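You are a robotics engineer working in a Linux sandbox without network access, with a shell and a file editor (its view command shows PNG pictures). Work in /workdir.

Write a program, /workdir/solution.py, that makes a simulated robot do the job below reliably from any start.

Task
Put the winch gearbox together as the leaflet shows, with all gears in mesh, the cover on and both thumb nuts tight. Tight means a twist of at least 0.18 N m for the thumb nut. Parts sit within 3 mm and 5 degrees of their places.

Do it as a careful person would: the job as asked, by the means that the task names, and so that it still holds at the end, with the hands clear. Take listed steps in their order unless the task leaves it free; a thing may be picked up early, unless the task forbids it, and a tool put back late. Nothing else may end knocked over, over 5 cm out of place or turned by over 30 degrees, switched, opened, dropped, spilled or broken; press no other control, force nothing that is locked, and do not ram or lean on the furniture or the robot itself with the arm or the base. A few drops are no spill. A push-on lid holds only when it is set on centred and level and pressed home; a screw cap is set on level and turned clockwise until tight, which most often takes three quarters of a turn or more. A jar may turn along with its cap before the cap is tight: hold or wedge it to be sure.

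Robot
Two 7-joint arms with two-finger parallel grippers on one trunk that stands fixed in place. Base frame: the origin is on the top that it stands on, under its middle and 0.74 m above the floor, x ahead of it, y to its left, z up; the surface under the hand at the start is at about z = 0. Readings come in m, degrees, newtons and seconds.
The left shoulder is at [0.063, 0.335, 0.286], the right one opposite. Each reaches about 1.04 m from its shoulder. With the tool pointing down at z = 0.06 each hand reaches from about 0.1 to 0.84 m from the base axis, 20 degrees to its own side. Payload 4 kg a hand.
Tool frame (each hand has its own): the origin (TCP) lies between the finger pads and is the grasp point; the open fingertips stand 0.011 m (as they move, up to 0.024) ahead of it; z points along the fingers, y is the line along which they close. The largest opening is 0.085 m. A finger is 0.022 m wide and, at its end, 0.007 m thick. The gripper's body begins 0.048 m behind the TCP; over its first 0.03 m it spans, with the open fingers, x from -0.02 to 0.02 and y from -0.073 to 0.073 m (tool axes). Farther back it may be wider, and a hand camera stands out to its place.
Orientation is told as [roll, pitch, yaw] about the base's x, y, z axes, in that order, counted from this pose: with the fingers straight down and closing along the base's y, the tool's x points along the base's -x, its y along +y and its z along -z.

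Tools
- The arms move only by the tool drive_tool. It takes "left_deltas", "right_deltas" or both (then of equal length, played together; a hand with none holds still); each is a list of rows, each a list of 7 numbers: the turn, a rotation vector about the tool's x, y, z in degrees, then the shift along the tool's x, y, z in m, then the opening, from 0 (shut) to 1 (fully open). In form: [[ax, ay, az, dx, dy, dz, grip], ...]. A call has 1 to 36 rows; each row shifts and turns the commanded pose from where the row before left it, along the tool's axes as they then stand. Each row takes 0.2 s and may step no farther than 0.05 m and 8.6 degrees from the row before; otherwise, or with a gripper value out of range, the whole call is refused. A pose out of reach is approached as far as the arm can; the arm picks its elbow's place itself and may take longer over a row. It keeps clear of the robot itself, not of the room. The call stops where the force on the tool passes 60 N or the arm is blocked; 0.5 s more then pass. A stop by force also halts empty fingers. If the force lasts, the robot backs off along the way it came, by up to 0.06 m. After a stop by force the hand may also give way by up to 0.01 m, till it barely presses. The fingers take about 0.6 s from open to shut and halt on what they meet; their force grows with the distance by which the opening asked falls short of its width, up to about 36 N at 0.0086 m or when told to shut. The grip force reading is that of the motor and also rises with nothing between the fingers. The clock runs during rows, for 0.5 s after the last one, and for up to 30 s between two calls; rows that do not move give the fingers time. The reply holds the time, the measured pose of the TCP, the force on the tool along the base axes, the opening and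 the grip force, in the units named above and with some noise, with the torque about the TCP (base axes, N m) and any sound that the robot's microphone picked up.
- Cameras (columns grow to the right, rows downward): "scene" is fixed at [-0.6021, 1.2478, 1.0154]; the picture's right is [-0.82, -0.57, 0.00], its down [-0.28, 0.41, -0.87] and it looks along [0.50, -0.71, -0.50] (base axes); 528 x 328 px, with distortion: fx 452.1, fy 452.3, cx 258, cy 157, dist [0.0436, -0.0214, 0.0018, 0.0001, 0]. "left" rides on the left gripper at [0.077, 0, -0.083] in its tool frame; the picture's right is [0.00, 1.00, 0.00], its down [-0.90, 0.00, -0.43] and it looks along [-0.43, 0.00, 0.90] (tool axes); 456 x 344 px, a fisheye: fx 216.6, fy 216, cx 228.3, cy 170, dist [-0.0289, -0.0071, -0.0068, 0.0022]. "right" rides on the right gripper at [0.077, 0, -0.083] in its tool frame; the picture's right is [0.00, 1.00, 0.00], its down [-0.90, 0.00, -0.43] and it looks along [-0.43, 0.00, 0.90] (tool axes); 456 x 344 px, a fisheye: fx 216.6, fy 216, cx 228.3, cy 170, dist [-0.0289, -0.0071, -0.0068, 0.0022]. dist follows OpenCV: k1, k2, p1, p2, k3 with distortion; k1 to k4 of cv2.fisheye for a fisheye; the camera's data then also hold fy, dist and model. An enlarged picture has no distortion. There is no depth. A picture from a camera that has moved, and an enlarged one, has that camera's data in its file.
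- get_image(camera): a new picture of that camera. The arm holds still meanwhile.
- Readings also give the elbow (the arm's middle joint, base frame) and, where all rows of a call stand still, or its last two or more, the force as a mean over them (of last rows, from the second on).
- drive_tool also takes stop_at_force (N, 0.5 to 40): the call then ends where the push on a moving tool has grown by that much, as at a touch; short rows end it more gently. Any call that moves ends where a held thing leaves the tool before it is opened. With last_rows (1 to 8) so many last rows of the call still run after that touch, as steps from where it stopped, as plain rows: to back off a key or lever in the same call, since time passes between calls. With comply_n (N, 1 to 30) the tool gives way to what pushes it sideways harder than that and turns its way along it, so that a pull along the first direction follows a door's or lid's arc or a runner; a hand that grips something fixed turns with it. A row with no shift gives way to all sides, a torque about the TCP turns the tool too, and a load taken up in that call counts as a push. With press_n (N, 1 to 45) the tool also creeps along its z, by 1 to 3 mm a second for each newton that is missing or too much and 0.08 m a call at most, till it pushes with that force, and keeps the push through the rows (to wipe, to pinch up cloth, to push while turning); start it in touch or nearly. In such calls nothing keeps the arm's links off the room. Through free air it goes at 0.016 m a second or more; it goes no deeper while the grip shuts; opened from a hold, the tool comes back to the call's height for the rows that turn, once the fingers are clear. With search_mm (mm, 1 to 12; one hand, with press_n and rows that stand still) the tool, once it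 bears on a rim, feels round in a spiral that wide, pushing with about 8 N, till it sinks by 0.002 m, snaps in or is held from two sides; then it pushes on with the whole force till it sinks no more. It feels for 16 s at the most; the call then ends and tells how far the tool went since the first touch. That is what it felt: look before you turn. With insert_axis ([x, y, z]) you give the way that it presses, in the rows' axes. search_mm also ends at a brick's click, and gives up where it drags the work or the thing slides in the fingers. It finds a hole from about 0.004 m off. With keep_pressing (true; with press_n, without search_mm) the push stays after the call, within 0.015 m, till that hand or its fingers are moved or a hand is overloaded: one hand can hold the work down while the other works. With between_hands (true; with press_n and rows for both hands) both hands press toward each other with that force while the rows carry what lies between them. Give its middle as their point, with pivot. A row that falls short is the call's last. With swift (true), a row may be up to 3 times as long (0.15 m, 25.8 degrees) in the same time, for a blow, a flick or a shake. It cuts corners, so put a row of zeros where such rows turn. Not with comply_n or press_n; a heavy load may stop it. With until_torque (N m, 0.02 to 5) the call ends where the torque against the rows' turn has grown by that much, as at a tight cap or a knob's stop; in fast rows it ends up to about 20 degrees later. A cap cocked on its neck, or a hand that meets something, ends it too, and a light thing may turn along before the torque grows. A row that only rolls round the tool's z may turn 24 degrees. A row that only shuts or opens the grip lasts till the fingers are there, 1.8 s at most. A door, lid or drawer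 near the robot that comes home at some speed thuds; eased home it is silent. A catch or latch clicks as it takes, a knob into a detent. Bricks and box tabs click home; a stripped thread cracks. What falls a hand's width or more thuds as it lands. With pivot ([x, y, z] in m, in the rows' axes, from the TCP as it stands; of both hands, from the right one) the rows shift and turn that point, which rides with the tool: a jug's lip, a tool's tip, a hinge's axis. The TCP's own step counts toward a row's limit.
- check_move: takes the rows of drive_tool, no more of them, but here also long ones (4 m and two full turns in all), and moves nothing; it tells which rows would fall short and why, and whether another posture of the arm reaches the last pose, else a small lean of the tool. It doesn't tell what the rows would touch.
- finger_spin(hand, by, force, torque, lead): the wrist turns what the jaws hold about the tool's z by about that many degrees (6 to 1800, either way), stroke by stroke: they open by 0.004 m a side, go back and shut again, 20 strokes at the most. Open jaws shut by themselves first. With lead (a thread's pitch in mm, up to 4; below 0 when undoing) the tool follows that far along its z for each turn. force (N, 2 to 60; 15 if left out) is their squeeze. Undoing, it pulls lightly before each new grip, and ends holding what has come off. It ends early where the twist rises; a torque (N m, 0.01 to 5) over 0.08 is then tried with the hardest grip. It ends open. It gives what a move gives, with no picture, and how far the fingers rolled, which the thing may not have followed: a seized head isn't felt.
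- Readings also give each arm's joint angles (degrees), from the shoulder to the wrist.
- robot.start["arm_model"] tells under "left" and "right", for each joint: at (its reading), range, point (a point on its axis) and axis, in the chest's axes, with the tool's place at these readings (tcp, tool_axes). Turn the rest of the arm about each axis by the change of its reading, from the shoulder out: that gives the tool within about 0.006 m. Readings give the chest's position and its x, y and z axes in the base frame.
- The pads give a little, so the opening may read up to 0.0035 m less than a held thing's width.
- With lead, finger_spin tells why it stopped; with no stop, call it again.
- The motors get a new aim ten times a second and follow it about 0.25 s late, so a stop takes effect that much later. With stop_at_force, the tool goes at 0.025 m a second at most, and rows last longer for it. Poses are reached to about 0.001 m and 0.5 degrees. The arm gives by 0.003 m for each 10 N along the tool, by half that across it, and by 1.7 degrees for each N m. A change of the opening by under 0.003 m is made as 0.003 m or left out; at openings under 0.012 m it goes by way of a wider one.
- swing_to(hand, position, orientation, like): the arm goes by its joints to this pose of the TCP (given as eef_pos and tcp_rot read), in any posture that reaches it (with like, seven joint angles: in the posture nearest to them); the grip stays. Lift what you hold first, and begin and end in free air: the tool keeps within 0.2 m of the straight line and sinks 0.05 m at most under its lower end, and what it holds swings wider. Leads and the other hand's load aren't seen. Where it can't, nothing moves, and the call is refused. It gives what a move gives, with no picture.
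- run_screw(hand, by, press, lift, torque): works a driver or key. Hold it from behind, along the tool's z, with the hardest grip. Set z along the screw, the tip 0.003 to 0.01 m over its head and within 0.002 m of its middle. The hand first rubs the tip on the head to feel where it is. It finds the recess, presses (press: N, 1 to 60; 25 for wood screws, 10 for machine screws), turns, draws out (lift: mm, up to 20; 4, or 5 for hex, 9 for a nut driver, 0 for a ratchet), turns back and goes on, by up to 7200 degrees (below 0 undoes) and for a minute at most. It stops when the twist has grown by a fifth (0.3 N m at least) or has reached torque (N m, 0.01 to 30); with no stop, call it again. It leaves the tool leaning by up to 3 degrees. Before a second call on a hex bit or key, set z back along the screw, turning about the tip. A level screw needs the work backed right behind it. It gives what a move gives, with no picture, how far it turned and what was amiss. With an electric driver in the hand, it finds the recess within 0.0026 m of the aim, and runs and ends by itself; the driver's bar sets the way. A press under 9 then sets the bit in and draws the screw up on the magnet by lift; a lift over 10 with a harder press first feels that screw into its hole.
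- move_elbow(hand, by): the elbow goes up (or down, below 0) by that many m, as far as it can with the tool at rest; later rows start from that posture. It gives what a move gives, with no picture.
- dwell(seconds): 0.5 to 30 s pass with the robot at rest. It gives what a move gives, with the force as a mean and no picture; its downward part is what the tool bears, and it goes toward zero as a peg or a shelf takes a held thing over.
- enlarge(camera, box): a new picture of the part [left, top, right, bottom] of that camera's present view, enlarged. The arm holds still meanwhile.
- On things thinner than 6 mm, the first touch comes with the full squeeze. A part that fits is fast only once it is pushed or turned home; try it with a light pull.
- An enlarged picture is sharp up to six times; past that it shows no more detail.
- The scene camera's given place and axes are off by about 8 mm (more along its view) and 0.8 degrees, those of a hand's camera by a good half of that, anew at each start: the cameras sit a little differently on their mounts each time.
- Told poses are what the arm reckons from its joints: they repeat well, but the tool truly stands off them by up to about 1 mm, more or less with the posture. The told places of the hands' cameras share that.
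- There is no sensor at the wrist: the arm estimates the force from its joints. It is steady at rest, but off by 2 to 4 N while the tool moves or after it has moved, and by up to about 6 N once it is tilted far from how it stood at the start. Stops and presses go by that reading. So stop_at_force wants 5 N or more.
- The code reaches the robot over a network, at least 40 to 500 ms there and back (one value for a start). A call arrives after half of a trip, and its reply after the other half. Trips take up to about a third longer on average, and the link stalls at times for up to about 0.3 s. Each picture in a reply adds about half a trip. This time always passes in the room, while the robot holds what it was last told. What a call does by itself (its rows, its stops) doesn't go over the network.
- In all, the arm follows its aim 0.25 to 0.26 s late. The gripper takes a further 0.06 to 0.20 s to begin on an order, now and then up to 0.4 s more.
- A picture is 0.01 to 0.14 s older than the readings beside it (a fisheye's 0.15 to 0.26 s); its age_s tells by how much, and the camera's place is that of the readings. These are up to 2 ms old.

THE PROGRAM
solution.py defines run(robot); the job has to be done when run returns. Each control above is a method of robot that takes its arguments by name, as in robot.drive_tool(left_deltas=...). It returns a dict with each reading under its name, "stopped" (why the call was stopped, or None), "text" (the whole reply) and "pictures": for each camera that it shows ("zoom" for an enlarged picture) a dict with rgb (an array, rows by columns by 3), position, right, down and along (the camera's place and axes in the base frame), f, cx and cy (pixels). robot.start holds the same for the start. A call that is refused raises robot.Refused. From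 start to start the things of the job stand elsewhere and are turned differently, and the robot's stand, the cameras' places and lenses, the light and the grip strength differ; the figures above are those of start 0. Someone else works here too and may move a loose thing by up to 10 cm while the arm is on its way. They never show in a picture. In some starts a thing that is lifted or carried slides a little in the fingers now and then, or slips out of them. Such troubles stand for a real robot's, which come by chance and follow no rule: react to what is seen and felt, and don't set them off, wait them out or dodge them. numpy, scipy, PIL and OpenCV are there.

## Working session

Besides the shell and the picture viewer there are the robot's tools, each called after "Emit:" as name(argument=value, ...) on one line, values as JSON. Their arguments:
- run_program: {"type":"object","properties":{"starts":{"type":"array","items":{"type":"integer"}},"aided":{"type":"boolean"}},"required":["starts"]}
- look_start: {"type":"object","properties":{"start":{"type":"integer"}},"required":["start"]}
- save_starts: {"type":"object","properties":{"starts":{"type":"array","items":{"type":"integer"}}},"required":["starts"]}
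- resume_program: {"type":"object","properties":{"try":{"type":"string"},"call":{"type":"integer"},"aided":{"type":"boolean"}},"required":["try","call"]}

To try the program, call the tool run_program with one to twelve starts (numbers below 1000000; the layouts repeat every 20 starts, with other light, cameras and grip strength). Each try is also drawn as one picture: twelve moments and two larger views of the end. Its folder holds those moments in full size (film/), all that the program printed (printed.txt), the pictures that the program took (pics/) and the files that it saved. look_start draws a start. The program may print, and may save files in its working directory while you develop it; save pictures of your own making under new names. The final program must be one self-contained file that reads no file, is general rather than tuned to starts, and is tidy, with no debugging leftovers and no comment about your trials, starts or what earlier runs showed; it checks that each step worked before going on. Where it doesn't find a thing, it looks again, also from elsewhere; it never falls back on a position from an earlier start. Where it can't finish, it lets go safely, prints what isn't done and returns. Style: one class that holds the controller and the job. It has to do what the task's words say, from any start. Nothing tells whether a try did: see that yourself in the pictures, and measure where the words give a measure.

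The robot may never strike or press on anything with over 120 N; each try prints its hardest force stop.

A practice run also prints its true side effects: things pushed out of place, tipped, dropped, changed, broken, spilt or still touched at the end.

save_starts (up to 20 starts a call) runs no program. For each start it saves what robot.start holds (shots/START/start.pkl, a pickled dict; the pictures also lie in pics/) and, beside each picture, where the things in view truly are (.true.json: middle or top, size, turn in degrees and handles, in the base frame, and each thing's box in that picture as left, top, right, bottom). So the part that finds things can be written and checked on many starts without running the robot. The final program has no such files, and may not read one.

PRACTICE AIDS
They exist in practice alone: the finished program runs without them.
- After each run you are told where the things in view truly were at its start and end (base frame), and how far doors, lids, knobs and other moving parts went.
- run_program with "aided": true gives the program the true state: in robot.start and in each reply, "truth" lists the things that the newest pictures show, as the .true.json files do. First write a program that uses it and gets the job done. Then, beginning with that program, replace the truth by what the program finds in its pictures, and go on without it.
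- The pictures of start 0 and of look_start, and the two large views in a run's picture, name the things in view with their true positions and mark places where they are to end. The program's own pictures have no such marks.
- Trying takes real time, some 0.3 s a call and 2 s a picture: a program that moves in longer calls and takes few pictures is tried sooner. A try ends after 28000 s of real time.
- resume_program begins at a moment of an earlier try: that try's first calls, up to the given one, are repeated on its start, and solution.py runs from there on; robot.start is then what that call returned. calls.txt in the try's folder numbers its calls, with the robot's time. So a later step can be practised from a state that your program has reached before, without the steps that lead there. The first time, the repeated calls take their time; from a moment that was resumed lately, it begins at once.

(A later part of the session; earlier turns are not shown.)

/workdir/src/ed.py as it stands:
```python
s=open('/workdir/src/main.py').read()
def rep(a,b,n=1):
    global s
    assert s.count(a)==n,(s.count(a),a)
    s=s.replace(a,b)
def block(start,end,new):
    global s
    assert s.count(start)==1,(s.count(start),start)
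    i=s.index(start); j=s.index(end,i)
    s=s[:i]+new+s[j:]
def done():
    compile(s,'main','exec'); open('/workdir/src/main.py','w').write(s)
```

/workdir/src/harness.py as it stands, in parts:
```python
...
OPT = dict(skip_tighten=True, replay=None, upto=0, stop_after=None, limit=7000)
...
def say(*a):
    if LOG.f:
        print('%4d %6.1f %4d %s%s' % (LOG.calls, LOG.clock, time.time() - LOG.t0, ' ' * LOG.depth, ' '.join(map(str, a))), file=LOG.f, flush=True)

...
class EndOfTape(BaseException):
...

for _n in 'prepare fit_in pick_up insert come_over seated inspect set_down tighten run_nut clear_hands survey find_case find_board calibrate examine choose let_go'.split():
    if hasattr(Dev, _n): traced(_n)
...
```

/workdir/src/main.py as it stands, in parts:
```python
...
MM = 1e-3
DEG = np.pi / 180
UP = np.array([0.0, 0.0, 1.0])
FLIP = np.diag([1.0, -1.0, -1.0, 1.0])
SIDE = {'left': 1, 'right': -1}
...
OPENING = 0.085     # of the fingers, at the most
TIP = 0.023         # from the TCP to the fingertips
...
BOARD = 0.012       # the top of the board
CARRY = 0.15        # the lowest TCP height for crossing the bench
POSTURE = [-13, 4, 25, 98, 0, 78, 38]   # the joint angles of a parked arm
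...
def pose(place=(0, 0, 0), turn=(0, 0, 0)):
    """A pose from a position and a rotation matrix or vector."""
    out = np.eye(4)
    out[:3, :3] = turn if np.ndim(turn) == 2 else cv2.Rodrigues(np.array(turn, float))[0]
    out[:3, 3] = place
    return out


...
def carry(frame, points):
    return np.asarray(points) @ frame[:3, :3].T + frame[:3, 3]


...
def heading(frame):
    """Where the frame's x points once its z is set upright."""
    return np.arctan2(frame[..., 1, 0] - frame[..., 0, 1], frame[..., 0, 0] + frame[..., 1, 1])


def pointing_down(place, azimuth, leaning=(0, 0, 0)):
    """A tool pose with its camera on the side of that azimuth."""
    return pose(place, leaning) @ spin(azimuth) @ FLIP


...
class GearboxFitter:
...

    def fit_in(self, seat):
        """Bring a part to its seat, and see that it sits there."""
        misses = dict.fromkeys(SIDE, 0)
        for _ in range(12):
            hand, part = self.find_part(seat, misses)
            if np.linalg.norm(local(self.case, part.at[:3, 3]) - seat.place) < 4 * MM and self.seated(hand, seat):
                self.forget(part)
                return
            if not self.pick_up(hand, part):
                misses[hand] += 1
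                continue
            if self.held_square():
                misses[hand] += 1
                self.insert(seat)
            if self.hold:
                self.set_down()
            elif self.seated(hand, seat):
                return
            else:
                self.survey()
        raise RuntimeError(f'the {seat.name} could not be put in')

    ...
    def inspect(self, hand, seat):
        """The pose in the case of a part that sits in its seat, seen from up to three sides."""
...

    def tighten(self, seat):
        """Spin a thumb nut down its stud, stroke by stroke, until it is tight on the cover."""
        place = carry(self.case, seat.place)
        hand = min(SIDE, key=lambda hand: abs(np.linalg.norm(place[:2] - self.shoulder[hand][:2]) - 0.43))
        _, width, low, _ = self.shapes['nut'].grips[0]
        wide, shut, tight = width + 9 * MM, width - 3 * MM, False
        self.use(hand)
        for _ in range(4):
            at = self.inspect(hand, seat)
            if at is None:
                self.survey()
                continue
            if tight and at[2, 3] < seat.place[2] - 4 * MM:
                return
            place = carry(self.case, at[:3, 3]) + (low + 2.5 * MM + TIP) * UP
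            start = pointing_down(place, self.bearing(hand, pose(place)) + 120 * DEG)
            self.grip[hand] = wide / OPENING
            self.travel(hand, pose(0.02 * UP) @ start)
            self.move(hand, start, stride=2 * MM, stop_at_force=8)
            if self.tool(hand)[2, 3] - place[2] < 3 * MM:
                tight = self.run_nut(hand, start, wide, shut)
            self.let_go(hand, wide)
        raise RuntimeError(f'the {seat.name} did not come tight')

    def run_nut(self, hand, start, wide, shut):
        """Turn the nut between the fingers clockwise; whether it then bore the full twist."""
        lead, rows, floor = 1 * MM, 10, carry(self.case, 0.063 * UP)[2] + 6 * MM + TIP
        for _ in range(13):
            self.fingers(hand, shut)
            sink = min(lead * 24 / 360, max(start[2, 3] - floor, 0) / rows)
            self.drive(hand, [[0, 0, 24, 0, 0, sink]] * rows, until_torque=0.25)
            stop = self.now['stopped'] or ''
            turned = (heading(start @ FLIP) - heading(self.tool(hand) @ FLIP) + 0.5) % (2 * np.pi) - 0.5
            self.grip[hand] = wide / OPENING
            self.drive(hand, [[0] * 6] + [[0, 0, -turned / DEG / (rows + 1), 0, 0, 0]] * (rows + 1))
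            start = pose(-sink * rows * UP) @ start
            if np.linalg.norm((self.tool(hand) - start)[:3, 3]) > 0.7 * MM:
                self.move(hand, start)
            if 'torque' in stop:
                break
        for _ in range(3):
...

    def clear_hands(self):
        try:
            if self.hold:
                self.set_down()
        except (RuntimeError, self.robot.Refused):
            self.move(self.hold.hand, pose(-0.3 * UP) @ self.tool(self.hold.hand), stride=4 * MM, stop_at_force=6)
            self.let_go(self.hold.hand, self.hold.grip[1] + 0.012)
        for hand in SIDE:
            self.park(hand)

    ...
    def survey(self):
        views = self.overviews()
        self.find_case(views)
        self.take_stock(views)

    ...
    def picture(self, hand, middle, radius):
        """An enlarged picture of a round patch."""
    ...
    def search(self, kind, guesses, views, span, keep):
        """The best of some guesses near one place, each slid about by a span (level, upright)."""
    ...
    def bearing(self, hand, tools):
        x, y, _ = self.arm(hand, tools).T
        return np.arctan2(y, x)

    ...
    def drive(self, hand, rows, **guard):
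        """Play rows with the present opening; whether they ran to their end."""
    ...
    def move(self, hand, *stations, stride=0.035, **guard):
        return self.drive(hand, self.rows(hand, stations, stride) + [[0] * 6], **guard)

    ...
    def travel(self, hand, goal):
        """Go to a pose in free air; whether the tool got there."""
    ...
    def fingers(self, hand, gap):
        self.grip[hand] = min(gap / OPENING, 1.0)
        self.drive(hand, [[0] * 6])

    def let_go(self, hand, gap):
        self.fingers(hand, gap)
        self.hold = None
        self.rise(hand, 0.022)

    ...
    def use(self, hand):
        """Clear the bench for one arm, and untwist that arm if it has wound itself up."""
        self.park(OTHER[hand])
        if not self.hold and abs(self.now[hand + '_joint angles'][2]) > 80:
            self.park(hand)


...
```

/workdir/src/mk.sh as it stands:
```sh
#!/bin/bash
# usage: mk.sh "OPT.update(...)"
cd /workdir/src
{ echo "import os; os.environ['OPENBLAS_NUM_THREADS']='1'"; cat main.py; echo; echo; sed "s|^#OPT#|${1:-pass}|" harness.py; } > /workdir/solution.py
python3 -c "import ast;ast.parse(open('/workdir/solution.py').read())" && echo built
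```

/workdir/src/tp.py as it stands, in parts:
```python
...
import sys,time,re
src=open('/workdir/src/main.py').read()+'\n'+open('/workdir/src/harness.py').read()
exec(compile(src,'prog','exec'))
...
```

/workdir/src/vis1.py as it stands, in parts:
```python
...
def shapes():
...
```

```bash
cd /workdir/src; cat > e2.py <<'E'
from ed import *
rep("CARRY = 0.15 ","LEAD = 0.001        # of the studs' thread\nCARRY = 0.15 ")
block("    def tighten(self, seat):","    def clear_hands(",'''    def tighten(self, seat):
        """Spin a thumb nut down its stud, until it is tight on the cover."""
        place = carry(self.case, seat.place)
        hand = min(SIDE, key=lambda hand: abs(np.linalg.norm(place[:2] - self.shoulder[hand][:2]) - 0.43))
        _, width, low, _ = self.shapes['nut'].grips[0]
        gap, tight = width + 9 * MM, False
        self.use(hand)
        for _ in range(6):
            at = self.inspect(hand, seat)
            if at is None:
                self.survey()
                continue
            play = np.clip(at[2, 3] - seat.place[2] + 5 * MM, 0, 6 * MM)
            if tight and play < 1.5 * MM:
                return
            place = carry(self.case, at[:3, 3]) + (low + 2.5 * MM + TIP) * UP
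            start = pointing_down(place, self.bearing(hand, pose(place)) + 120 * DEG)
            self.grip[hand] = gap / OPENING
            self.travel(hand, pose(0.02 * UP) @ start)
            self.move(hand, start, stride=2.5 * MM, stop_at_force=8)
            if self.tool(hand)[2, 3] - place[2] < 3 * MM:
                for _ in range(round(1.5 * play / LEAD)):
                    start = self.stroke(hand, start, gap, width - 3 * MM)
                tight = self.twist_home(hand, start)
            self.let_go(hand, gap)
        raise RuntimeError(f'the {seat.name} did not come tight')

    def stroke(self, hand, start, wide, shut):
        """Give the nut two thirds of a turn in a light grip, and turn back; where the next stroke starts."""
        self.fingers(hand, shut)
        self.drive(hand, [[0, 0, 24, 0, 0, LEAD / 15]] * 10, until_torque=0.5)
        turned = (heading(start @ FLIP) - heading(self.tool(hand) @ FLIP) + 0.5) % (2 * np.pi) - 0.5
        self.grip[hand] = wide / OPENING
        self.drive(hand, [[0] * 6] + [[0, 0, -turned / DEG / 11, 0, 0, 0]] * 11)
        start = pose(-LEAD * turned / (2 * np.pi) * UP) @ start
        if np.linalg.norm((self.tool(hand) - start)[:3, 3]) > 0.7 * MM:
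            self.move(hand, start)
        return start

    def twist_home(self, hand, start):
        """Turn the nut on in the hardest grip; whether it bore the full twist."""
        for _ in range(5):
            self.now = self.robot.finger_spin(hand=hand, by=90, force=60, lead=LEAD / MM, torque=0.3)
            if 'rose to the torque' in (self.now['stopped'] or ''):
                return True
        return False

''')
done()
E
python3 e2.py; python3 - <<'E'
s=open('/workdir/src/harness.py').read()
s=s.replace('''    def fit_in(self, seat):
        super().fit_in(seat)''','''    def nut_yaw(self, hand, label):
        tool = self.tool(hand); self.picture(hand, carry(tool, 0.02 * UP), 0.03)
        near = [t for t in self.robot.truth if t['name'] == 'thumb nut' and np.linalg.norm(t['centre'] - tool[:3, 3]) < 0.05]
        say('EXP', label, [(t['centre'][2], t['yaw']) for t in near], 'T', self.now[hand + '_torque'], 'yaw', self.now[hand + '_tcp_rot'][2], 'gap', self.now[hand + '_finger_gap'], self.now[hand + '_gripper_force'])
    def spin_exp(self, hand, label, **kw):
        self.now = self.robot.finger_spin(hand=hand, lead=1, **kw)
        self.nut_yaw(hand, '%s %s rolled %s strokes %s %s' % (label, kw, self.now.get('fingers rolled'), self.now.get('strokes'), (self.now['stopped'] or '-')[:40]))
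        return 'rose to the torque' in (self.now['stopped'] or '')
    def twist_home(self, hand, start):
        if not OPT.get('experiment'):
            ok = super().twist_home(hand, start); self.nut_yaw(hand, 'home %s' % ok); return ok
        self.nuts_done = getattr(self, 'nuts_done', 0) + 1
        self.nut_yaw(hand, 'after strokes')
        if self.nuts_done == 1:
            self.fingers(hand, 0.0242); self.drive(hand, [[0, 0, 12, 0, 0, 0]] * 8 + [[0] * 6] * 3); self.nut_yaw(hand, 'light slip')
            self.fingers(hand, 0.036); self.move(hand, start)
            self.fingers(hand, 0); self.drive(hand, [[0] * 6] * 3); self.nut_yaw(hand, 'hard grip')
            for k in range(4):
                self.drive(hand, [[0, 0, 4, 0, 0, 0]] * 4 + [[0] * 6] * 2); self.nut_yaw(hand, 'hard 16 deg')
            self.fingers(hand, 0.036); self.drive(hand, [[0] * 6] * 3); self.nut_yaw(hand, 'open'); self.move(hand, start)
            for T in (0.2, 0.3, 0.45, 0.7):
                self.spin_exp(hand, 'A', by=30, force=60, torque=T)
            return True
        if self.nuts_done == 2:
            for k in range(4):
                if self.spin_exp(hand, 'B', by=90, force=60, torque=0.3): break
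            for T in (0.3, 0.45, 0.7):
                self.spin_exp(hand, 'B2', by=30, force=60, torque=T)
            return True
        return super().twist_home(hand, start)
    def fit_in(self, seat):
        super().fit_in(seat)''').replace("tighten run_nut clear_hands","tighten twist_home clear_hands")
open('/workdir/src/harness.py','w').write(s)
E
./mk.sh "OPT.update(skip_tighten=False, limit=13000, experiment=True)"; python3 -m pyflakes main.py
```

```text
built
python3.13: No module named pyflakes
```

```bash
cd /workdir/src; python3 - <<'E'
s=open('/workdir/src/harness.py').read()
s=s.replace("""        self.now = self.robot.finger_spin(hand=hand, lead=1, **kw)
""","""        self.now = self.robot.finger_spin(hand=hand, lead=1, **kw); stop = self.now['stopped'] or ''
""").replace("""        return 'rose to the torque' in (self.now['stopped'] or '')
    def twist_home""","""        return 'rose to the torque' in stop
    def twist_home""")
open('/workdir/src/harness.py','w').write(s)
E
./mk.sh "OPT.update(skip_tighten=False, limit=13000, experiment=True)"
```

```text
built
```

Emit:
run_program(starts=[61,64,65,67,69,72,73,74,66,68,78,59], aided=true)

```text
start 61: the program ran to its end; ended at 942 s after 502 calls; force stops 0; side effects: none; picture: runs/021_start61/film.png
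truly, at the start (base frame, m): ring gear middle [0.357, 0.1, 0.02], turned -76.0 degrees; sun gear middle [0.183, -0.007, 0.026], turned 172.0 degrees; planet gear middle [0.393, 0.243, 0.026], turned -179.0 degrees; planet gear middle [0.251, 0.25, 0.026], turned -31.0 degrees; planet gear middle [0.201, 0.176, 0.026], turned 95.0 degrees; gear cover middle [0.365, -0.41, 0.029], turned -175.0 degrees; thumb nut middle [0.163, -0.15, 0.008], turned -63.0 degrees; thumb nut middle [0.181, -0.223, 0.02], turned 168.0 degrees; winch gear case middle [0.342, -0.1, 0.051], turned -90.0 degrees; winch leaflet middle [0.572, -0.077, 0.133], turned -89.0 degrees; winch board middle [0.312, -0.1, 0.006], turned -90.0 degrees; ignition coil box middle [0.302, 0.375, 0.028], turned -84.0 degrees; disc sander plug middle [0.8, 0.042, 0.2], turned 180.0 degrees; brake cylinder middle [0.202, 0.37, 0.023], turned -102.0 degrees; disc sander cord middle [0.847, 0.074, 0.148]
truly, at the end (base frame, m): ring gear middle [0.341, -0.101, 0.048], turned -123.0 degrees; sun gear middle [0.342, -0.101, 0.054], turned 133.0 degrees; planet gear middle [0.325, -0.13, 0.054], turned 63.0 degrees; planet gear middle [0.376, -0.101, 0.054], turned -81.0 degrees; planet gear middle [0.325, -0.071, 0.054], turned 85.0 degrees; gear cover middle [0.342, -0.101, 0.074], turned -90.0 degrees; thumb nut middle [0.342, -0.024, 0.083], turned -131.0 degrees; thumb nut middle [0.341, -0.178, 0.083], turned -161.0 degrees; red tape gun middle [0.315, -0.575, 0.029], turned 0.0 degrees; ignition coil box middle [0.302, 0.375, 0.028], turned -84.0 degrees; brake cylinder middle [0.202, 0.37, 0.023], turned -102.0 degrees

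start 64: the program ran to its end; ended at 894 s after 414 calls; force stops 0; side effects: none; picture: runs/021_start64/film.png
truly, at the start (base frame, m): ring gear middle [0.357, 0.05, 0.02], turned -76.0 degrees; sun gear middle [0.197, -0.266, 0.026], turned 88.0 degrees; planet gear middle [0.437, 0.183, 0.026], turned 119.0 degrees; planet gear middle [0.365, 0.205, 0.026], turned 84.0 degrees; planet gear middle [0.165, 0.153, 0.021], turned 71.0 degrees; gear cover middle [0.334, -0.404, 0.029], turned -77.0 degrees; thumb nut middle [0.222, -0.21, 0.02], turned 12.0 degrees; thumb nut middle [0.132, -0.42, 0.008], turned 162.0 degrees; winch leaflet middle [0.576, -0.202, 0.133], turned -88.0 degrees; winch gear case middle [0.342, -0.15, 0.051], turned -90.0 degrees; winch board middle [0.312, -0.15, 0.006], turned -90.0 degrees; ignition coil box middle [0.302, 0.325, 0.028], turned -84.0 degrees; brake cylinder middle [0.202, 0.32, 0.023], turned -102.0 degrees; disc sander cord middle [0.847, 0.024, 0.148]
truly, at the end (base frame, m): ring gear middle [0.342, -0.15, 0.048], turned -100.0 degrees; sun gear middle [0.342, -0.15, 0.054], turned 140.0 degrees; planet gear middle [0.325, -0.121, 0.054], turned 79.0 degrees; planet gear middle [0.376, -0.15, 0.054], turned 55.0 degrees; planet gear middle [0.325, -0.179, 0.054], turned -39.0 degrees; gear cover middle [0.342, -0.15, 0.074], turned -90.0 degrees; thumb nut middle [0.342, -0.227, 0.083], turned -33.0 degrees; thumb nut middle [0.342, -0.073, 0.083], turned -80.0 degrees; red tape gun middle [0.315, -0.625, 0.029], turned 0.0 degrees; ignition coil box middle [0.302, 0.325, 0.028], turned -84.0 degrees; brake cylinder middle [0.202, 0.32, 0.023], turned -102.0 degrees

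start 65: the program ran to its end; ended at 852 s after 378 calls; force stops 0; side effects: none; picture: runs/021_start65/film.png
truly, at the start (base frame, m): ring gear middle [0.368, 0.158, 0.02], turned -40.0 degrees; sun gear middle [0.134, -0.182, 0.014], turned 178.0 degrees; planet gear middle [0.413, 0.319, 0.026], turned -150.0 degrees; planet gear middle [0.311, 0.313, 0.026], turned -6.0 degrees; planet gear middle [0.203, -0.009, 0.026], turned -55.0 degrees; gear cover middle [0.342, -0.277, 0.029], turned -31.0 degrees; thumb nut middle [0.133, -0.244, 0.008], turned -63.0 degrees; thumb nut middle [0.178, -0.325, 0.02], turned -140.0 degrees; winch gear case middle [0.342, -0.05, 0.051], turned -90.0 degrees; winch leaflet middle [0.574, -0.043, 0.133], turned -90.0 degrees; ignition coil box middle [0.302, 0.425, 0.028], turned -84.0 degrees; winch board middle [0.312, -0.05, 0.006], turned -90.0 degrees; disc sander plug middle [0.8, 0.092, 0.2], turned 180.0 degrees; brake cylinder middle [0.202, 0.42, 0.023], turned -102.0 degrees
truly, at the end (base frame, m): ring gear middle [0.342, -0.051, 0.048], turned -68.0 degrees; sun gear middle [0.134, -0.182, 0.014], turned 178.0 degrees; planet gear middle [0.325, -0.021, 0.054], turned 171.0 degrees; planet gear middle [0.211, -0.071, 0.026], turned 0.0 degrees; planet gear middle [0.376, -0.05, 0.054], turned -23.0 degrees; gear cover middle [0.342, -0.277, 0.029], turned -31.0 degrees; thumb nut middle [0.133, -0.244, 0.008], turned -63.0 degrees; thumb nut middle [0.178, -0.325, 0.02], turned -140.0 degrees; red tape gun middle [0.315, -0.525, 0.029], turned 0.0 degrees; ignition coil box middle [0.302, 0.426, 0.028], turned -84.0 degrees; brake cylinder middle [0.202, 0.42, 0.023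], turned -102.0 degrees
Stopped: there is no free place to set a part down. Not done: planet gear 3, sun gear, cover, thumb nut 1, thumb nut 2.

start 67: the program ran to its end; ended at 1023 s after 476 calls; force stops 0; side effects: none; picture: runs/021_start67/film.png
truly, at the start (base frame, m): ring gear middle [0.357, 0.1, 0.02], turned -76.0 degrees; sun gear middle [0.196, 0.018, 0.026], turned 38.0 degrees; planet gear middle [0.427, 0.234, 0.026], turned -31.0 degrees; planet gear middle [0.348, 0.269, 0.026], turned -71.0 degrees; planet gear middle [0.21, 0.209, 0.026], turned -13.0 degrees; gear cover middle [0.334, -0.341, 0.029], turned -95.0 degrees; thumb nut middle [0.154, -0.349, 0.008], turned 43.0 degrees; thumb nut middle [0.205, -0.189, 0.02], turned 90.0 degrees; winch leaflet middle [0.562, -0.089, 0.133], turned -91.0 degrees; ignition coil box middle [0.302, 0.375, 0.028], turned -84.0 degrees; winch gear case middle [0.342, -0.1, 0.051], turned -90.0 degrees; winch board middle [0.312, -0.1, 0.006], turned -90.0 degrees; brake cylinder middle [0.202, 0.37, 0.023], turned -102.0 degrees; disc sander plug middle [0.8, 0.042, 0.2], turned 180.0 degrees
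truly, at the end (base frame, m): ring gear middle [0.342, -0.1, 0.048], turned -124.0 degrees; sun gear middle [0.342, -0.1, 0.054], turned 43.0 degrees; planet gear middle [0.326, -0.071, 0.054], turned -60.0 degrees; planet gear middle [0.376, -0.1, 0.054], turned -105.0 degrees; planet gear middle [0.325, -0.129, 0.054], turned 157.0 degrees; gear cover middle [0.343, -0.1, 0.074], turned -90.0 degrees; thumb nut middle [0.342, -0.177, 0.083], turned 64.0 degrees; thumb nut middle [0.342, -0.023, 0.083], turned 97.0 degrees; red tape gun middle [0.315, -0.575, 0.029], turned 0.0 degrees; ignition coil box middle [0.302, 0.375, 0.028], turned -84.0 degrees; brake cylinder middle [0.202, 0.37, 0.023], turned -102.0 degrees

start 69: the program ran to its end; ended at 1136 s after 554 calls; force stops 0; side effects: none; picture: runs/021_start69/film.png
truly, at the start (base frame, m): ring gear middle [0.336, 0.043, 0.02], turned 90.0 degrees; sun gear middle [0.222, -0.113, 0.026], turned -90.0 degrees; planet gear middle [0.458, 0.187, 0.022], turned -49.0 degrees; planet gear middle [0.328, 0.153, 0.026], turned 155.0 degrees; planet gear middle [0.159, 0.112, 0.02], turned 114.0 degrees; gear cover middle [0.245, -0.434, 0.029], turned 2.0 degrees; thumb nut middle [0.129, -0.23, 0.008], turned -103.0 degrees; thumb nut middle [0.153, -0.275, 0.008], turned -109.0 degrees; winch leaflet middle [0.576, -0.197, 0.133], turned -87.0 degrees; winch gear case middle [0.342, -0.15, 0.051], turned -90.0 degrees; ignition coil box middle [0.302, 0.325, 0.028], turned -84.0 degrees; winch board middle [0.312, -0.15, 0.006], turned -90.0 degrees; brake cylinder middle [0.202, 0.32, 0.023], turned -102.0 degrees; disc sander plug middle [0.8, -0.008, 0.2], turned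 180.0 degrees
truly, at the end (base frame, m): ring gear middle [0.342, -0.149, 0.048], turned 62.0 degrees; sun gear middle [0.341, -0.149, 0.054], turned -66.0 degrees; planet gear middle [0.325, -0.179, 0.054], turned -66.0 degrees; planet gear middle [0.376, -0.149, 0.054], turned 174.0 degrees; planet gear middle [0.325, -0.12, 0.054], turned 54.0 degrees; gear cover middle [0.342, -0.15, 0.074], turned 90.0 degrees; thumb nut middle [0.342, -0.226, 0.083], turned -134.0 degrees; thumb nut middle [0.342, -0.072, 0.083], turned -120.0 degrees; red tape gun middle [0.315, -0.625, 0.029], turned 0.0 degrees; ignition coil box middle [0.302, 0.325, 0.028], turned -84.0 degrees; brake cylinder middle [0.202, 0.32, 0.023], turned -102.0 degrees

start 72: the program ran to its end; ended at 826 s after 456 calls; force stops 0; side effects: none; picture: runs/021_start72/film.png
truly, at the start (base frame, m): ring gear middle [0.357, 0.05, 0.02], turned -76.0 degrees; sun gear middle [0.197, 0.207, 0.026], turned 98.0 degrees; planet gear middle [0.348, 0.202, 0.026], turned 116.0 degrees; planet gear middle [0.28, 0.188, 0.026], turned 64.0 degrees; planet gear middle [0.179, -0.192, 0.026], turned -2.0 degrees; gear cover middle [0.347, -0.422, 0.029], turned -171.0 degrees; thumb nut middle [0.183, -0.326, 0.02], turned -141.0 degrees; thumb nut middle [0.205, -0.486, 0.02], turned -154.0 degrees; winch leaflet middle [0.567, -0.072, 0.133], turned -89.0 degrees; disc sander plug middle [0.8, -0.008, 0.2], turned 180.0 degrees; red tape gun middle [0.315, -0.625, 0.029], turned 0.0 degrees; winch gear case middle [0.342, -0.15, 0.051], turned -90.0 degrees; cordless polisher anvil middle [0.9, -0.351, 0.353], turned to -0.0 degrees (shut 0.0, open 360.0);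 winch board middle [0.312, -0.15, 0.006], turned -90.0 degrees; disc sander cord middle [0.847, 0.024, 0.148]
truly, at the end (base frame, m): ring gear middle [0.342, -0.15, 0.048], turned -100.0 degrees; sun gear middle [0.342, -0.15, 0.054], turned 18.0 degrees; planet gear middle [0.375, -0.15, 0.054], turned 79.0 degrees; planet gear middle [0.325, -0.179, 0.054], turned -38.0 degrees; planet gear middle [0.325, -0.12, 0.054], turned -40.0 degrees; gear cover middle [0.342, -0.15, 0.074], turned -90.0 degrees; thumb nut middle [0.341, -0.227, 0.083], turned -134.0 degrees; thumb nut middle [0.342, -0.073, 0.083], turned -83.0 degrees; red tape gun middle [0.315, -0.625, 0.029], turned 0.0 degrees; ignition coil box middle [0.302, 0.325, 0.028], turned -84.0 degrees; brake cylinder middle [0.202, 0.32, 0.023], turned -102.0 degrees
truly, parts that move: cordless polisher anvil turns from 0 (shut) to 360 (open) degrees: -0 at the start, -0 to -0 on the way, -0 at the end

start 73: the program ran to its end; ended at 753 s after 392 calls; force stops 0; side effects: none; picture: runs/021_start73/film.png
truly, at the start (base frame, m): ring gear middle [0.371, 0.039, 0.02], turned -87.0 degrees; sun gear middle [0.158, -0.215, 0.014], turned 137.0 degrees; planet gear middle [0.322, 0.167, 0.026], turned -138.0 degrees; planet gear middle [0.251, 0.17, 0.026], turned -68.0 degrees; planet gear middle [0.157, 0.126, 0.02], turned 129.0 degrees; gear cover middle [0.357, -0.402, 0.029], turned -99.0 degrees; thumb nut middle [0.18, -0.146, 0.02], turned -24.0 degrees; thumb nut middle [0.162, -0.408, 0.008], turned 88.0 degrees; winch leaflet middle [0.567, -0.121, 0.133], turned -91.0 degrees; winch gear case middle [0.342, -0.15, 0.051], turned -90.0 degrees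; winch board middle [0.312, -0.15, 0.006], turned -90.0 degrees; ignition coil box middle [0.302, 0.325, 0.028], turned -84.0 degrees; disc sander plug middle [0.8, -0.008, 0.2], turned 180.0 degrees; cordless polisher middle [0.9, -0.251, 0.294], turned -180.0 degrees; brake cylinder middle [0.202, 0.32, 0.023], turned -102.0 degrees; battery pack middle [0.9, -0.25, 0.172], turned -180.0 degrees
truly, at the end (base frame, m): ring gear middle [0.341, -0.151, 0.048], turned -109.0 degrees; sun gear middle [0.341, -0.151, 0.054], turned 141.0 degrees; planet gear middle [0.375, -0.151, 0.054], turned -115.0 degrees; planet gear middle [0.324, -0.122, 0.054], turned -112.0 degrees; planet gear middle [0.324, -0.18, 0.054], turned 175.0 degrees; gear cover middle [0.342, -0.151, 0.074], turned -90.0 degrees; thumb nut middle [0.341, -0.074, 0.083], turned -59.0 degrees; thumb nut middle [0.341, -0.228, 0.083], turned 92.0 degrees; red tape gun middle [0.315, -0.625, 0.029], turned 0.0 degrees; ignition coil box middle [0.302, 0.325, 0.028], turned -84.0 degrees; brake cylinder middle [0.202, 0.32, 0.023], turned -102.0 degrees
truly, parts that move: cordless polisher anvil turns from 0 (shut) to 360 (open) degrees: -0 at the start, -0 to -0 on the way, -0 at the end

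start 74: the program ran to its end; ended at 870 s after 404 calls; force stops 0; side effects: none; picture: runs/021_start74/film.png
truly, at the start (base frame, m): ring gear middle [0.363, 0.061, 0.02], turned -5.0 degrees; sun gear middle [0.184, -0.259, 0.026], turned 134.0 degrees; planet gear middle [0.264, 0.169, 0.026], turned -16.0 degrees; planet gear middle [0.343, 0.232, 0.021], turned 112.0 degrees; planet gear middle [0.232, 0.085, 0.026], turned -16.0 degrees; gear cover middle [0.366, -0.399, 0.029], turned 91.0 degrees; thumb nut middle [0.222, -0.055, 0.02], turned -169.0 degrees; thumb nut middle [0.236, -0.34, 0.02], turned -57.0 degrees; ignition coil box middle [0.302, 0.325, 0.028], turned -84.0 degrees; winch leaflet middle [0.563, -0.273, 0.133], turned -90.0 degrees; winch gear case middle [0.342, -0.15, 0.051], turned -90.0 degrees; winch board middle [0.312, -0.15, 0.006], turned -90.0 degrees; brake cylinder middle [0.202, 0.32, 0.023], turned -102.0 degrees; disc sander plug middle [0.8, -0.008, 0.2], turned 180.0 degrees; disc sander cord middle [0.847, 0.024, 0.148]
truly, at the end (base frame, m): ring gear middle [0.342, -0.151, 0.048], turned 5.0 degrees; planet gear middle [0.324, -0.121, 0.054], turned 61.0 degrees; planet gear middle [0.325, -0.18, 0.054], turned 40.0 degrees; planet gear middle [0.375, -0.151, 0.054], turned -80.0 degrees; gear cover middle [0.342, -0.15, 0.074], turned 90.0 degrees; thumb nut middle [0.341, -0.074, 0.083], turned 147.0 degrees; thumb nut middle [0.341, -0.228, 0.083], turned -102.0 degrees; red tape gun middle [0.315, -0.625, 0.029], turned 0.0 degrees; ignition coil box middle [0.302, 0.325, 0.028], turned -84.0 degrees; brake cylinder middle [0.202, 0.32, 0.023], turned -102.0 degrees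; winch leaflet middle [0.563, -0.273, 0.133], turned -90.0 degrees

start 66: the program ran to its end; ended at 761 s after 412 calls; force stops 0; side effects: none; picture: runs/021_start66/film.png
truly, at the start (base frame, m): ring gear middle [0.357, 0.2, 0.02], turned -76.0 degrees; sun gear middle [0.191, 0.231, 0.026], turned -21.0 degrees; planet gear middle [0.291, 0.384, 0.021], turned -97.0 degrees; planet gear middle [0.369, 0.337, 0.026], turned -131.0 degrees; planet gear middle [0.221, 0.076, 0.026], turned -2.0 degrees; gear cover middle [0.35, -0.293, 0.029], turned -3.0 degrees; thumb nut middle [0.128, -0.172, 0.008], turned 163.0 degrees; thumb nut middle [0.192, -0.023, 0.02], turned -109.0 degrees; winch gear case middle [0.342, 0.0, 0.051], turned -90.0 degrees; winch leaflet middle [0.576, 0.033, 0.133], turned -93.0 degrees; winch board middle [0.312, 0.0, 0.006], turned -90.0 degrees; ignition coil box middle [0.302, 0.475, 0.028], turned -84.0 degrees; disc sander plug middle [0.8, 0.142, 0.2], turned 180.0 degrees
truly, at the end (base frame, m): ring gear middle [0.341, 0.0, 0.048], turned -103.0 degrees; sun gear middle [0.341, 0.0, 0.054], turned -120.0 degrees; planet gear middle [0.325, -0.029, 0.054], turned 71.0 degrees; planet gear middle [0.324, 0.03, 0.054], turned 142.0 degrees; planet gear middle [0.375, 0.0, 0.054], turned 72.0 degrees; gear cover middle [0.342, 0.0, 0.074], turned -90.0 degrees; thumb nut middle [0.341, -0.077, 0.083], turned 167.0 degrees; thumb nut middle [0.341, 0.077, 0.083], turned -96.0 degrees; red tape gun middle [0.315, -0.475, 0.029], turned 0.0 degrees; ignition coil box middle [0.304, 0.475, 0.028], turned -82.0 degrees; brake cylinder middle [0.202, 0.47, 0.023], turned -102.0 degrees

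start 68: the program ran to its end; ended at 942 s after 404 calls; force stops 0; side effects: none; picture: runs/021_start68/film.png
truly, at the start (base frame, m): ring gear middle [0.357, 0.15, 0.02], turned -76.0 degrees; sun gear middle [0.214, -0.146, 0.026], turned -43.0 degrees; planet gear middle [0.265, 0.294, 0.026], turned 100.0 degrees; planet gear middle [0.402, 0.33, 0.022], turned -99.0 degrees; planet gear middle [0.188, 0.123, 0.026], turned -3.0 degrees; gear cover middle [0.356, -0.356, 0.029], turned -177.0 degrees; thumb nut middle [0.148, -0.259, 0.008], turned 167.0 degrees; thumb nut middle [0.194, -0.353, 0.02], turned 101.0 degrees; winch leaflet middle [0.576, -0.042, 0.133], turned -87.0 degrees; winch gear case middle [0.342, -0.05, 0.051], turned -90.0 degrees; disc sander plug middle [0.8, 0.092, 0.2], turned 180.0 degrees; winch board middle [0.312, -0.05, 0.006], turned -90.0 degrees; cordless polisher middle [0.9, -0.151, 0.294], turned -180.0 degrees; ignition coil box middle [0.302, 0.425, 0.028], turned -84.0 degrees; battery pack middle [0.9, -0.15, 0.172], turned -180.0 degrees; disc sander cord middle [0.847, 0.124, 0.148]
truly, at the end (base frame, m): ring gear middle [0.342, -0.051, 0.048], turned -102.0 degrees; sun gear middle [0.342, -0.05, 0.054], turned -63.0 degrees; planet gear middle [0.376, -0.05, 0.054], turned -70.0 degrees; planet gear middle [0.325, -0.079, 0.054], turned 170.0 degrees; planet gear middle [0.325, -0.021, 0.054], turned -46.0 degrees; gear cover middle [0.342, -0.05, 0.074], turned -90.0 degrees; thumb nut middle [0.342, 0.027, 0.083], turned 178.0 degrees; thumb nut middle [0.341, -0.127, 0.083], turned 128.0 degrees; red tape gun middle [0.315, -0.525, 0.029], turned 0.0 degrees; ignition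 coil box middle [0.302, 0.425, 0.028], turned -84.0 degrees; brake cylinder middle [0.202, 0.42, 0.023], turned -102.0 degrees

start 78: the program ran to its end; ended at 1053 s after 533 calls; force stops 0; side effects: none; picture: runs/021_start78/film.png
truly, at the start (base frame, m): ring gear middle [0.307, 0.0, 0.02], turned -76.0 degrees; sun gear middle [0.138, -0.269, 0.026], turned -29.0 degrees; planet gear middle [0.334, 0.182, 0.021], turned 163.0 degrees; planet gear middle [0.223, 0.182, 0.021], turned 144.0 degrees; planet gear middle [0.104, 0.061, 0.019], turned 113.0 degrees; gear cover middle [0.275, -0.432, 0.029], turned -97.0 degrees; thumb nut middle [0.094, -0.162, 0.008], turned 136.0 degrees; winch leaflet middle [0.528, -0.234, 0.133], turned -93.0 degrees; ignition coil box middle [0.252, 0.275, 0.028], turned -84.0 degrees; disc sander plug middle [0.75, -0.058, 0.2], turned 180.0 degrees; winch gear case middle [0.292, -0.2, 0.051], turned -90.0 degrees; cordless polisher middle [0.85, -0.301, 0.294], turned -180.0 degrees; winch board middle [0.262, -0.2, 0.006], turned -90.0 degrees; battery pack middle [0.85, -0.3, 0.172], turned -180.0 degrees; brake cylinder middle [0.152, 0.27, 0.023], turned -102.0 degrees; disc sander cord middle [0.797, -0.026, 0.148]
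truly, at the end (base frame, m): ring gear middle [0.291, -0.2, 0.048], turned -101.0 degrees; sun gear middle [0.291, -0.2, 0.054], turned -7.0 degrees; planet gear middle [0.274, -0.171, 0.054], turned -89.0 degrees; planet gear middle [0.274, -0.229, 0.054], turned 52.0 degrees; planet gear middle [0.326, -0.2, 0.054], turned 56.0 degrees; gear cover middle [0.292, -0.201, 0.074], turned -90.0 degrees; thumb nut middle [0.291, -0.277, 0.083], turned -166.0 degrees; thumb nut middle [0.292, -0.123, 0.083], turned -21.0 degrees; red tape gun middle [0.265, -0.675, 0.029], turned 0.0 degrees; ignition coil box middle [0.252, 0.275, 0.028], turned -84.0 degrees; winch leaflet middle [0.528, -0.234, 0.133], turned -93.0 degrees; brake cylinder middle [0.152, 0.27, 0.023], turned -102.0 degrees

start 59: the program ran to its end; ended at 803 s after 400 calls; force stops 1, the hardest at 60 N; side effects: none; picture: runs/021_start59/film.png
truly, at the start (base frame, m): ring gear middle [0.357, 0.05, 0.02], turned -76.0 degrees; sun gear middle [0.178, -0.029, 0.026], turned 163.0 degrees; planet gear middle [0.403, 0.23, 0.022], turned 104.0 degrees; planet gear middle [0.304, 0.206, 0.026], turned 84.0 degrees; planet gear middle [0.184, 0.167, 0.026], turned -47.0 degrees; gear cover middle [0.29, -0.404, 0.029], turned 5.0 degrees; thumb nut middle [0.154, -0.298, 0.008], turned 81.0 degrees; thumb nut middle [0.186, -0.237, 0.02], turned -40.0 degrees; winch leaflet middle [0.573, -0.173, 0.133], turned -87.0 degrees; winch gear case middle [0.342, -0.15, 0.051], turned -90.0 degrees; ignition coil box middle [0.302, 0.325, 0.028], turned -84.0 degrees; winch board middle [0.312, -0.15, 0.006], turned -90.0 degrees; brake cylinder middle [0.202, 0.32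, 0.023], turned -102.0 degrees; disc sander plug middle [0.8, -0.008, 0.2], turned 180.0 degrees
truly, at the end (base frame, m): ring gear middle [0.341, -0.151, 0.048], turned -100.0 degrees; sun gear middle [0.341, -0.151, 0.054], turned 140.0 degrees; planet gear middle [0.324, -0.18, 0.054], turned 33.0 degrees; planet gear middle [0.375, -0.151, 0.054], turned 79.0 degrees; planet gear middle [0.324, -0.122, 0.054], turned -89.0 degrees; gear cover middle [0.342, -0.151, 0.074], turned 90.0 degrees; thumb nut middle [0.341, -0.228, 0.083], turned 68.0 degrees; thumb nut middle [0.341, -0.074, 0.084], turned -2.0 degrees; red tape gun middle [0.315, -0.625, 0.029], turned 0.0 degrees; ignition coil box middle [0.302, 0.325, 0.028], turned -84.0 degrees; brake cylinder middle [0.202, 0.32, 0.023], turned -102.0 degrees
```

```bash
cd /workdir/runs; for r in 61 64 67 69 72 73 74 66 68 78 59; do python3 - $r <<'E'
import sys,re
r=sys.argv[1]; out=[]; y0=None; last=None
for l in open('021_start%s/log.txt'%r):
    m=re.search(r'best inspect nut \[\S+ \S+ (\S+) h(\S+) .*dyaw (\S+)',l)
    if m: last=float(m[2])-float(m[3]); z=m[1]
    if '> twist_home' in l: y0=last; out.append('\n   |')
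    m=re.search(r'EXP (.*?) \[\((\S+), (\S+)\)\] T \[\S+ \S+ (\S+)\] yaw (\S+) gap (\S+) (\S+)',l)
    if m:
        d=(y0-float(m[3])+180)%360-180; lab=m[1]
        k=re.search(r"(\w+) .*'torque': (\S+)} rolled (\S+) strokes (\S+) (.*)",lab)
        if k: out.append('%s%s:r%.0f%s>%.0f'%(k[1],k[2],float(k[3]),'' if k[5]=='-' else '!' if 'twist at the wrist rose' in k[5] else '?'+k[5],d))
        else: out.append('%s>%.0f(T%s%s)'%({'after strokes':'S','light slip':'L','hard grip':'G','hard 16 deg':'h','open':'O'}.get(lab,lab),d,m[4],' %sN'%m[7] if lab=='hard grip' else ''))
print(r,' '.join(out))
E
done
```

```text
61 
   | S>2(T0.06) L>9(T0.15) G>8(T0.02 33.0N) h>15(T0.43) h>17(T0.25) h>17(T0.4) h>17(T0.23) O>17(T0.12) A0.2:r2!>17 A0.3:r30>18 A0.45:r30>18 A0.7:r30>18 
   | S>112(T0.14) B0.3:r90>-158 B0.3:r90>-68 B0.3:r63!>17 B20.3:r30>17 B20.45:r30>18 B20.7:r30>18
64 
   | S>117(T0.14) L>-148(T0.12) G>-147(T0.05 28.9N) h>-131(T0.06) h>-116(T0.13) h>-100(T0.15) h>-85(T0.06) O>-85(T0.06) A0.2:r30>-55 A0.3:r30>-25 A0.45:r30>-2 A0.7:r30>15 
   | S>0(T0.12) B0.3:r1!>11 B20.3:r30>12 B20.45:r30>12 B20.7:r30>12
67 
   | S>-11(T-0.18) L>8(T-0.21) G>8(T-0.19 27.6N) h>8(T-0.11) h>14(T0.1) h>14(T-0.05) h>15(T0.0) O>15(T-0.13) A0.2:r0!>15 A0.3:r30>15 A0.45:r30>15 A0.7:r30>16 
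   | S>1(T-0.09) B0.3:r61!>12 B20.3:r30>13 B20.45:r30>13 B20.7:r30>13
69 
   | S>0(T-0.1) L>10(T-0.18) G>10(T-0.06 42.7N) h>14(T0.12) h>26(T0.43) h>26(T0.05) h>27(T0.32) O>27(T-0.1) A0.2:r0!>27 A0.3:r1!>27 A0.45:r30>28 A0.7:r30>28 
   | S>2(T-0.04) B0.3:r11!>21 B20.3:r1!>24 B20.45:r1!>26 B20.7:r30>26
72 
   | S>-3(T0.07) L>10(T0.02) G>10(T0.23 34.7N) h>12(T0.29) h>17(T0.18) h>17(T0.26) h>18(T0.26) O>18(T0.05) A0.2:r19!>18 A0.3:r30>18 A0.45:r30>18 A0.7:r30>19 
   | S>-3(T0.18) B0.3:r11!>16 B20.3:r1!>18 B20.45:r30>18 B20.7:r30>19
73 
   | S>-10(T-0.11) L>11(T0.09) G>11(T0.04 26.6N) h>11(T0.07) h>16(T0.2) h>16(T0.2) h>16(T0.27) O>16(T0.13) A0.2:r0!>16 A0.3:r30>17 A0.45:r30>17 A0.7:r30>17 
   | S>-18(T0.02) B0.3:r90>15 B0.3:r90>15 B0.3:r1!>16 B20.3:r30>16 B20.45:r30>16 B20.7:r30>16
74 
   | S>-7(T-0.11) L>11(T0.07) G>11(T-0.08 39.0N) h>12(T0.04) h>22(T0.3) h>24(T0.07) h>24(T0.21) O>24(T-0.19) A0.2:r1!>24 A0.3:r0!>24 A0.45:r30>25 A0.7:r30>25 
   | S>3(T-0.23) B0.3:r11!>20 B20.3:r1!>22 B20.45:r30>23 B20.7:r30>23
66 
   | S>4(T0.06) L>10(T0.1) G>10(T-0.03 23.6N) h>12(T0.17) h>12(T0.08) h>13(T0.11) h>13(T0.01) O>13(T0.03) A0.2:r2!>13 A0.3:r19!>13 A0.45:r30>13 A0.7:r30>14 
   | S>-1(T-0.11) B0.3:r2!>11 B20.3:r30>12 B20.45:r30>12 B20.7:r30>12
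68 
   | S>134(T0.12) L>-130(T0.03) G>-130(T0.13 23.8N) h>-114(T0.18) h>-98(T0.07) h>-83(T0.14) h>-67(T0.1) O>-67(T0.09) A0.2:r30>-37 A0.3:r30>-8 A0.45:r30>10 A0.7:r30>14 
   | S>120(T-0.09) B0.3:r90>-151 B0.3:r90>-60 B0.3:r90>13 B0.3:r2!>13 B20.3:r30>13 B20.45:r30>14 B20.7:r30>14
78 
   | S>-15(T-0.2) L>7(T-0.18) G>7(T-0.15 36.3N) h>11(T-0.1) h>15(T0.06) h>19(T0.1) h>19(T0.34) O>19(T0.06) A0.2:r2!>18 A0.3:r1!>19 A0.45:r30>19 A0.7:r30>19 
   | S>1(T0.06) B0.3:r11!>18 B20.3:r0!>18 B20.45:r30>18 B20.7:r30>18
59 
   | S>121(T0.05) L>-143(T0.01) G>-143(T-0.12 23.8N) h>-129(T0.04) h>-114(T0.01) h>-99(T0.03) h>-83(T-0.01) O>-83(T-0.05) A0.2:r30>-88 A0.3:r30>-57 A0.45:r30>-27 A0.7:r30>2 
   | S>-16(T-0.05) B0.3:r77!>12 B20.3:r30>12 B20.45:r30>12 B20.7:r30>13
```

```bash
cd /workdir/runs; grep -n "> twist_home\|EXP after" 021_start66/log.txt | cut -c1-170; grep -B6 -m1 "> twist_home" 021_start66/log.txt | cut -c1-170; cd ../src; python3 - <<'E'
s=open('/workdir/src/harness.py').read()
s=s.replace("""    def twist_home(self, hand, start):
        if not OPT.get('experiment'):""","""    def twist_home(self, hand, start):
        if OPT.get('script'):
            exec(open(OPT['script']).read(), {**globals(), **locals()}); raise EndOfTape()
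        if not OPT.get('experiment'):""")
open('/workdir/src/harness.py','w').write(s)
E
cat > x1.py <<'E'
def note(label):
    say('EXP', label, 'z %.4f' % self.tool(hand)[2, 3], 'F', self.now[hand + '_wrist_force'], 'T', self.now[hand + '_torque'], 'grip', self.now[hand + '_gripper_force'])
still = [[0] * 6]
self.nut_yaw(hand, 'begin')
self.fingers(hand, 0)
self.drive(hand, [[0, 0, 6, 0, 0, 0]] * 8 + still); self.nut_yaw(hand, 'hard slip 48')
self.fingers(hand, 0.036); self.move(hand, pose(2 * MM * UP) @ start); self.fingers(hand, 0); self.drive(hand, still * 3); note('before push')
z0 = self.tool(hand)[2, 3]
for k in range(9):
    self.drive(hand, [[0, 0, 0, 0, 0, 0.001]] * 2); note('pushed %d mm' % (2 * k + 2))
    if z0 - self.tool(hand)[2, 3] > 0.0065: break
self.drive(hand, still * 5); note('rest')
self.fingers(hand, 0.036); self.drive(hand, still * 2); note('open'); self.move(hand, pose(0.014 * UP) @ start); self.nut_yaw(hand, 'after push')
for gap, press in ((0.021, 20), (0.021, 32), (0.021, 45), (0.016, 45), (0.0235, 45)):
    self.fingers(hand, gap); self.move(hand, pose(0.0095 * UP) @ start); note('over gap %.4f' % self.now[hand + '_finger_gap'])
    self.drive(hand, still * 12, press_n=press); note('pressed %d' % press)
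    self.drive(hand, [[0, 0, 4, 0, 0, 0]] * 8, press_n=press); note('turned')
    self.drive(hand, [[0, 0, 0, 0, 0, -0.005]] * 4); self.nut_yaw(hand, 'top press gap %s N %s' % (gap, press))
    self.move(hand, pose(0.014 * UP) @ start)
E
```

```text
311: 271  462.9 2351  > twist_home left [0.3413 0.0777 0.1067 az77.3 t0.0]
312: 272  462.9 2353   EXP after strokes [(0.084, -86.0)] T [-0.09, 0.27, 0.06] yaw -103.1 gap 0.0363 0.0
416: 398  719.9 4354  > twist_home right [0.3395 -0.0772 0.1063 az162.9 t0.0]
417: 399  719.9 4355   EXP after strokes [(0.084, 180.0)] T [0.09, 0.23, -0.11] yaw -16.9 gap 0.0363 0.0
 250  411.0 1805  - drive_ l 10 {'until_torque': 0.5} [0.3409, 0.0768, 0.1106] F [-2.5, -1.0, 1.1] gap 0.0261 17.5  
 254  420.5 1899  - drive_ l 10 {'until_torque': 0.5} [0.3406, 0.077, 0.1087] F [-0.2, -3.6, 1.5] gap 0.0261 18.4  
 258  429.8 2006  - drive_ l 10 {'until_torque': 0.5} [0.3413, 0.0771, 0.1086] F [-0.5, 1.6, 2.2] gap 0.0261 18.3  
 262  439.2 2114  - drive_ l 10 {'until_torque': 0.5} [0.3404, 0.0769, 0.1083] F [-1.3, -3.7, -0.2] gap 0.0261 18.9  
 265  447.7 2206  - drive_ l 10 {'until_torque': 0.5} [0.3409, 0.0773, 0.1078] F [0.3, -3.2, 3.3] gap 0.0261 18.7  
 269  457.4 2318  - drive_ l 10 {'until_torque': 0.5} [0.3408, 0.0772, 0.1067] F [-0.7, -1.9, -0.1] gap 0.0264 18.8  
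 271  462.9 2351  > twist_home left [0.3413 0.0777 0.1067 az77.3 t0.0]
```

```bash
cd /workdir/src; ./mk.sh "OPT.update(skip_tighten=False, limit=13000, replay='/workdir/runs/021_start66/tape.pkl', upto=271, script='/workdir/src/x1.py')"; sed -n 270,272p ../runs/021_start66/calls.txt
```

```text
built
270 461.8 s drive_tool
271 462.9 s drive_tool
272 463.0 s enlarge
```

Emit:
resume_program(try="021_start66", call=271, aided=true)

```text
start 66: the program ran to its end; ended at 567 s after 54 calls; force stops 0; side effects: none; picture: runs/022_start66/film.png
truly, at the start (base frame, m): ring gear middle [0.357, 0.2, 0.02], turned -76.0 degrees; sun gear middle [0.191, 0.231, 0.026], turned -21.0 degrees; planet gear middle [0.291, 0.384, 0.021], turned -97.0 degrees; planet gear middle [0.369, 0.337, 0.026], turned -131.0 degrees; planet gear middle [0.221, 0.076, 0.026], turned -2.0 degrees; gear cover middle [0.35, -0.293, 0.029], turned -3.0 degrees; thumb nut middle [0.128, -0.172, 0.008], turned 163.0 degrees; thumb nut middle [0.192, -0.023, 0.02], turned -109.0 degrees; winch gear case middle [0.342, 0.0, 0.051], turned -90.0 degrees; winch leaflet middle [0.576, 0.033, 0.133], turned -93.0 degrees; winch board middle [0.312, 0.0, 0.006], turned -90.0 degrees; ignition coil box middle [0.302, 0.475, 0.028], turned -84.0 degrees; disc sander plug middle [0.8, 0.142, 0.2], turned 180.0 degrees
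truly, at the end (base frame, m): ring gear middle [0.341, 0.0, 0.048], turned -102.0 degrees; sun gear middle [0.341, 0.0, 0.054], turned -119.0 degrees; planet gear middle [0.325, -0.029, 0.054], turned 72.0 degrees; planet gear middle [0.324, 0.03, 0.054], turned 144.0 degrees; planet gear middle [0.375, 0.001, 0.054], turned 72.0 degrees; gear cover middle [0.341, 0.0, 0.074], turned -90.0 degrees; thumb nut middle [0.128, -0.172, 0.008], turned 163.0 degrees; thumb nut middle [0.341, 0.078, 0.083], turned -106.0 degrees; winch gear case middle [0.341, 0.001, 0.051], turned -90.0 degrees; winch board middle [0.312, 0.0, 0.006], turned -90.0 degrees; winch leaflet middle [0.576, 0.033, 0.133], turned -93.0 degrees; red tape gun middle [0.315, -0.475, 0.029], turned 0.0 degrees; ignition coil box middle [0.304, 0.475, 0.028], turned -82.0 degrees; brake cylinder middle [0.202, 0.47, 0.023], turned -102.0 degrees
dev time limit
```

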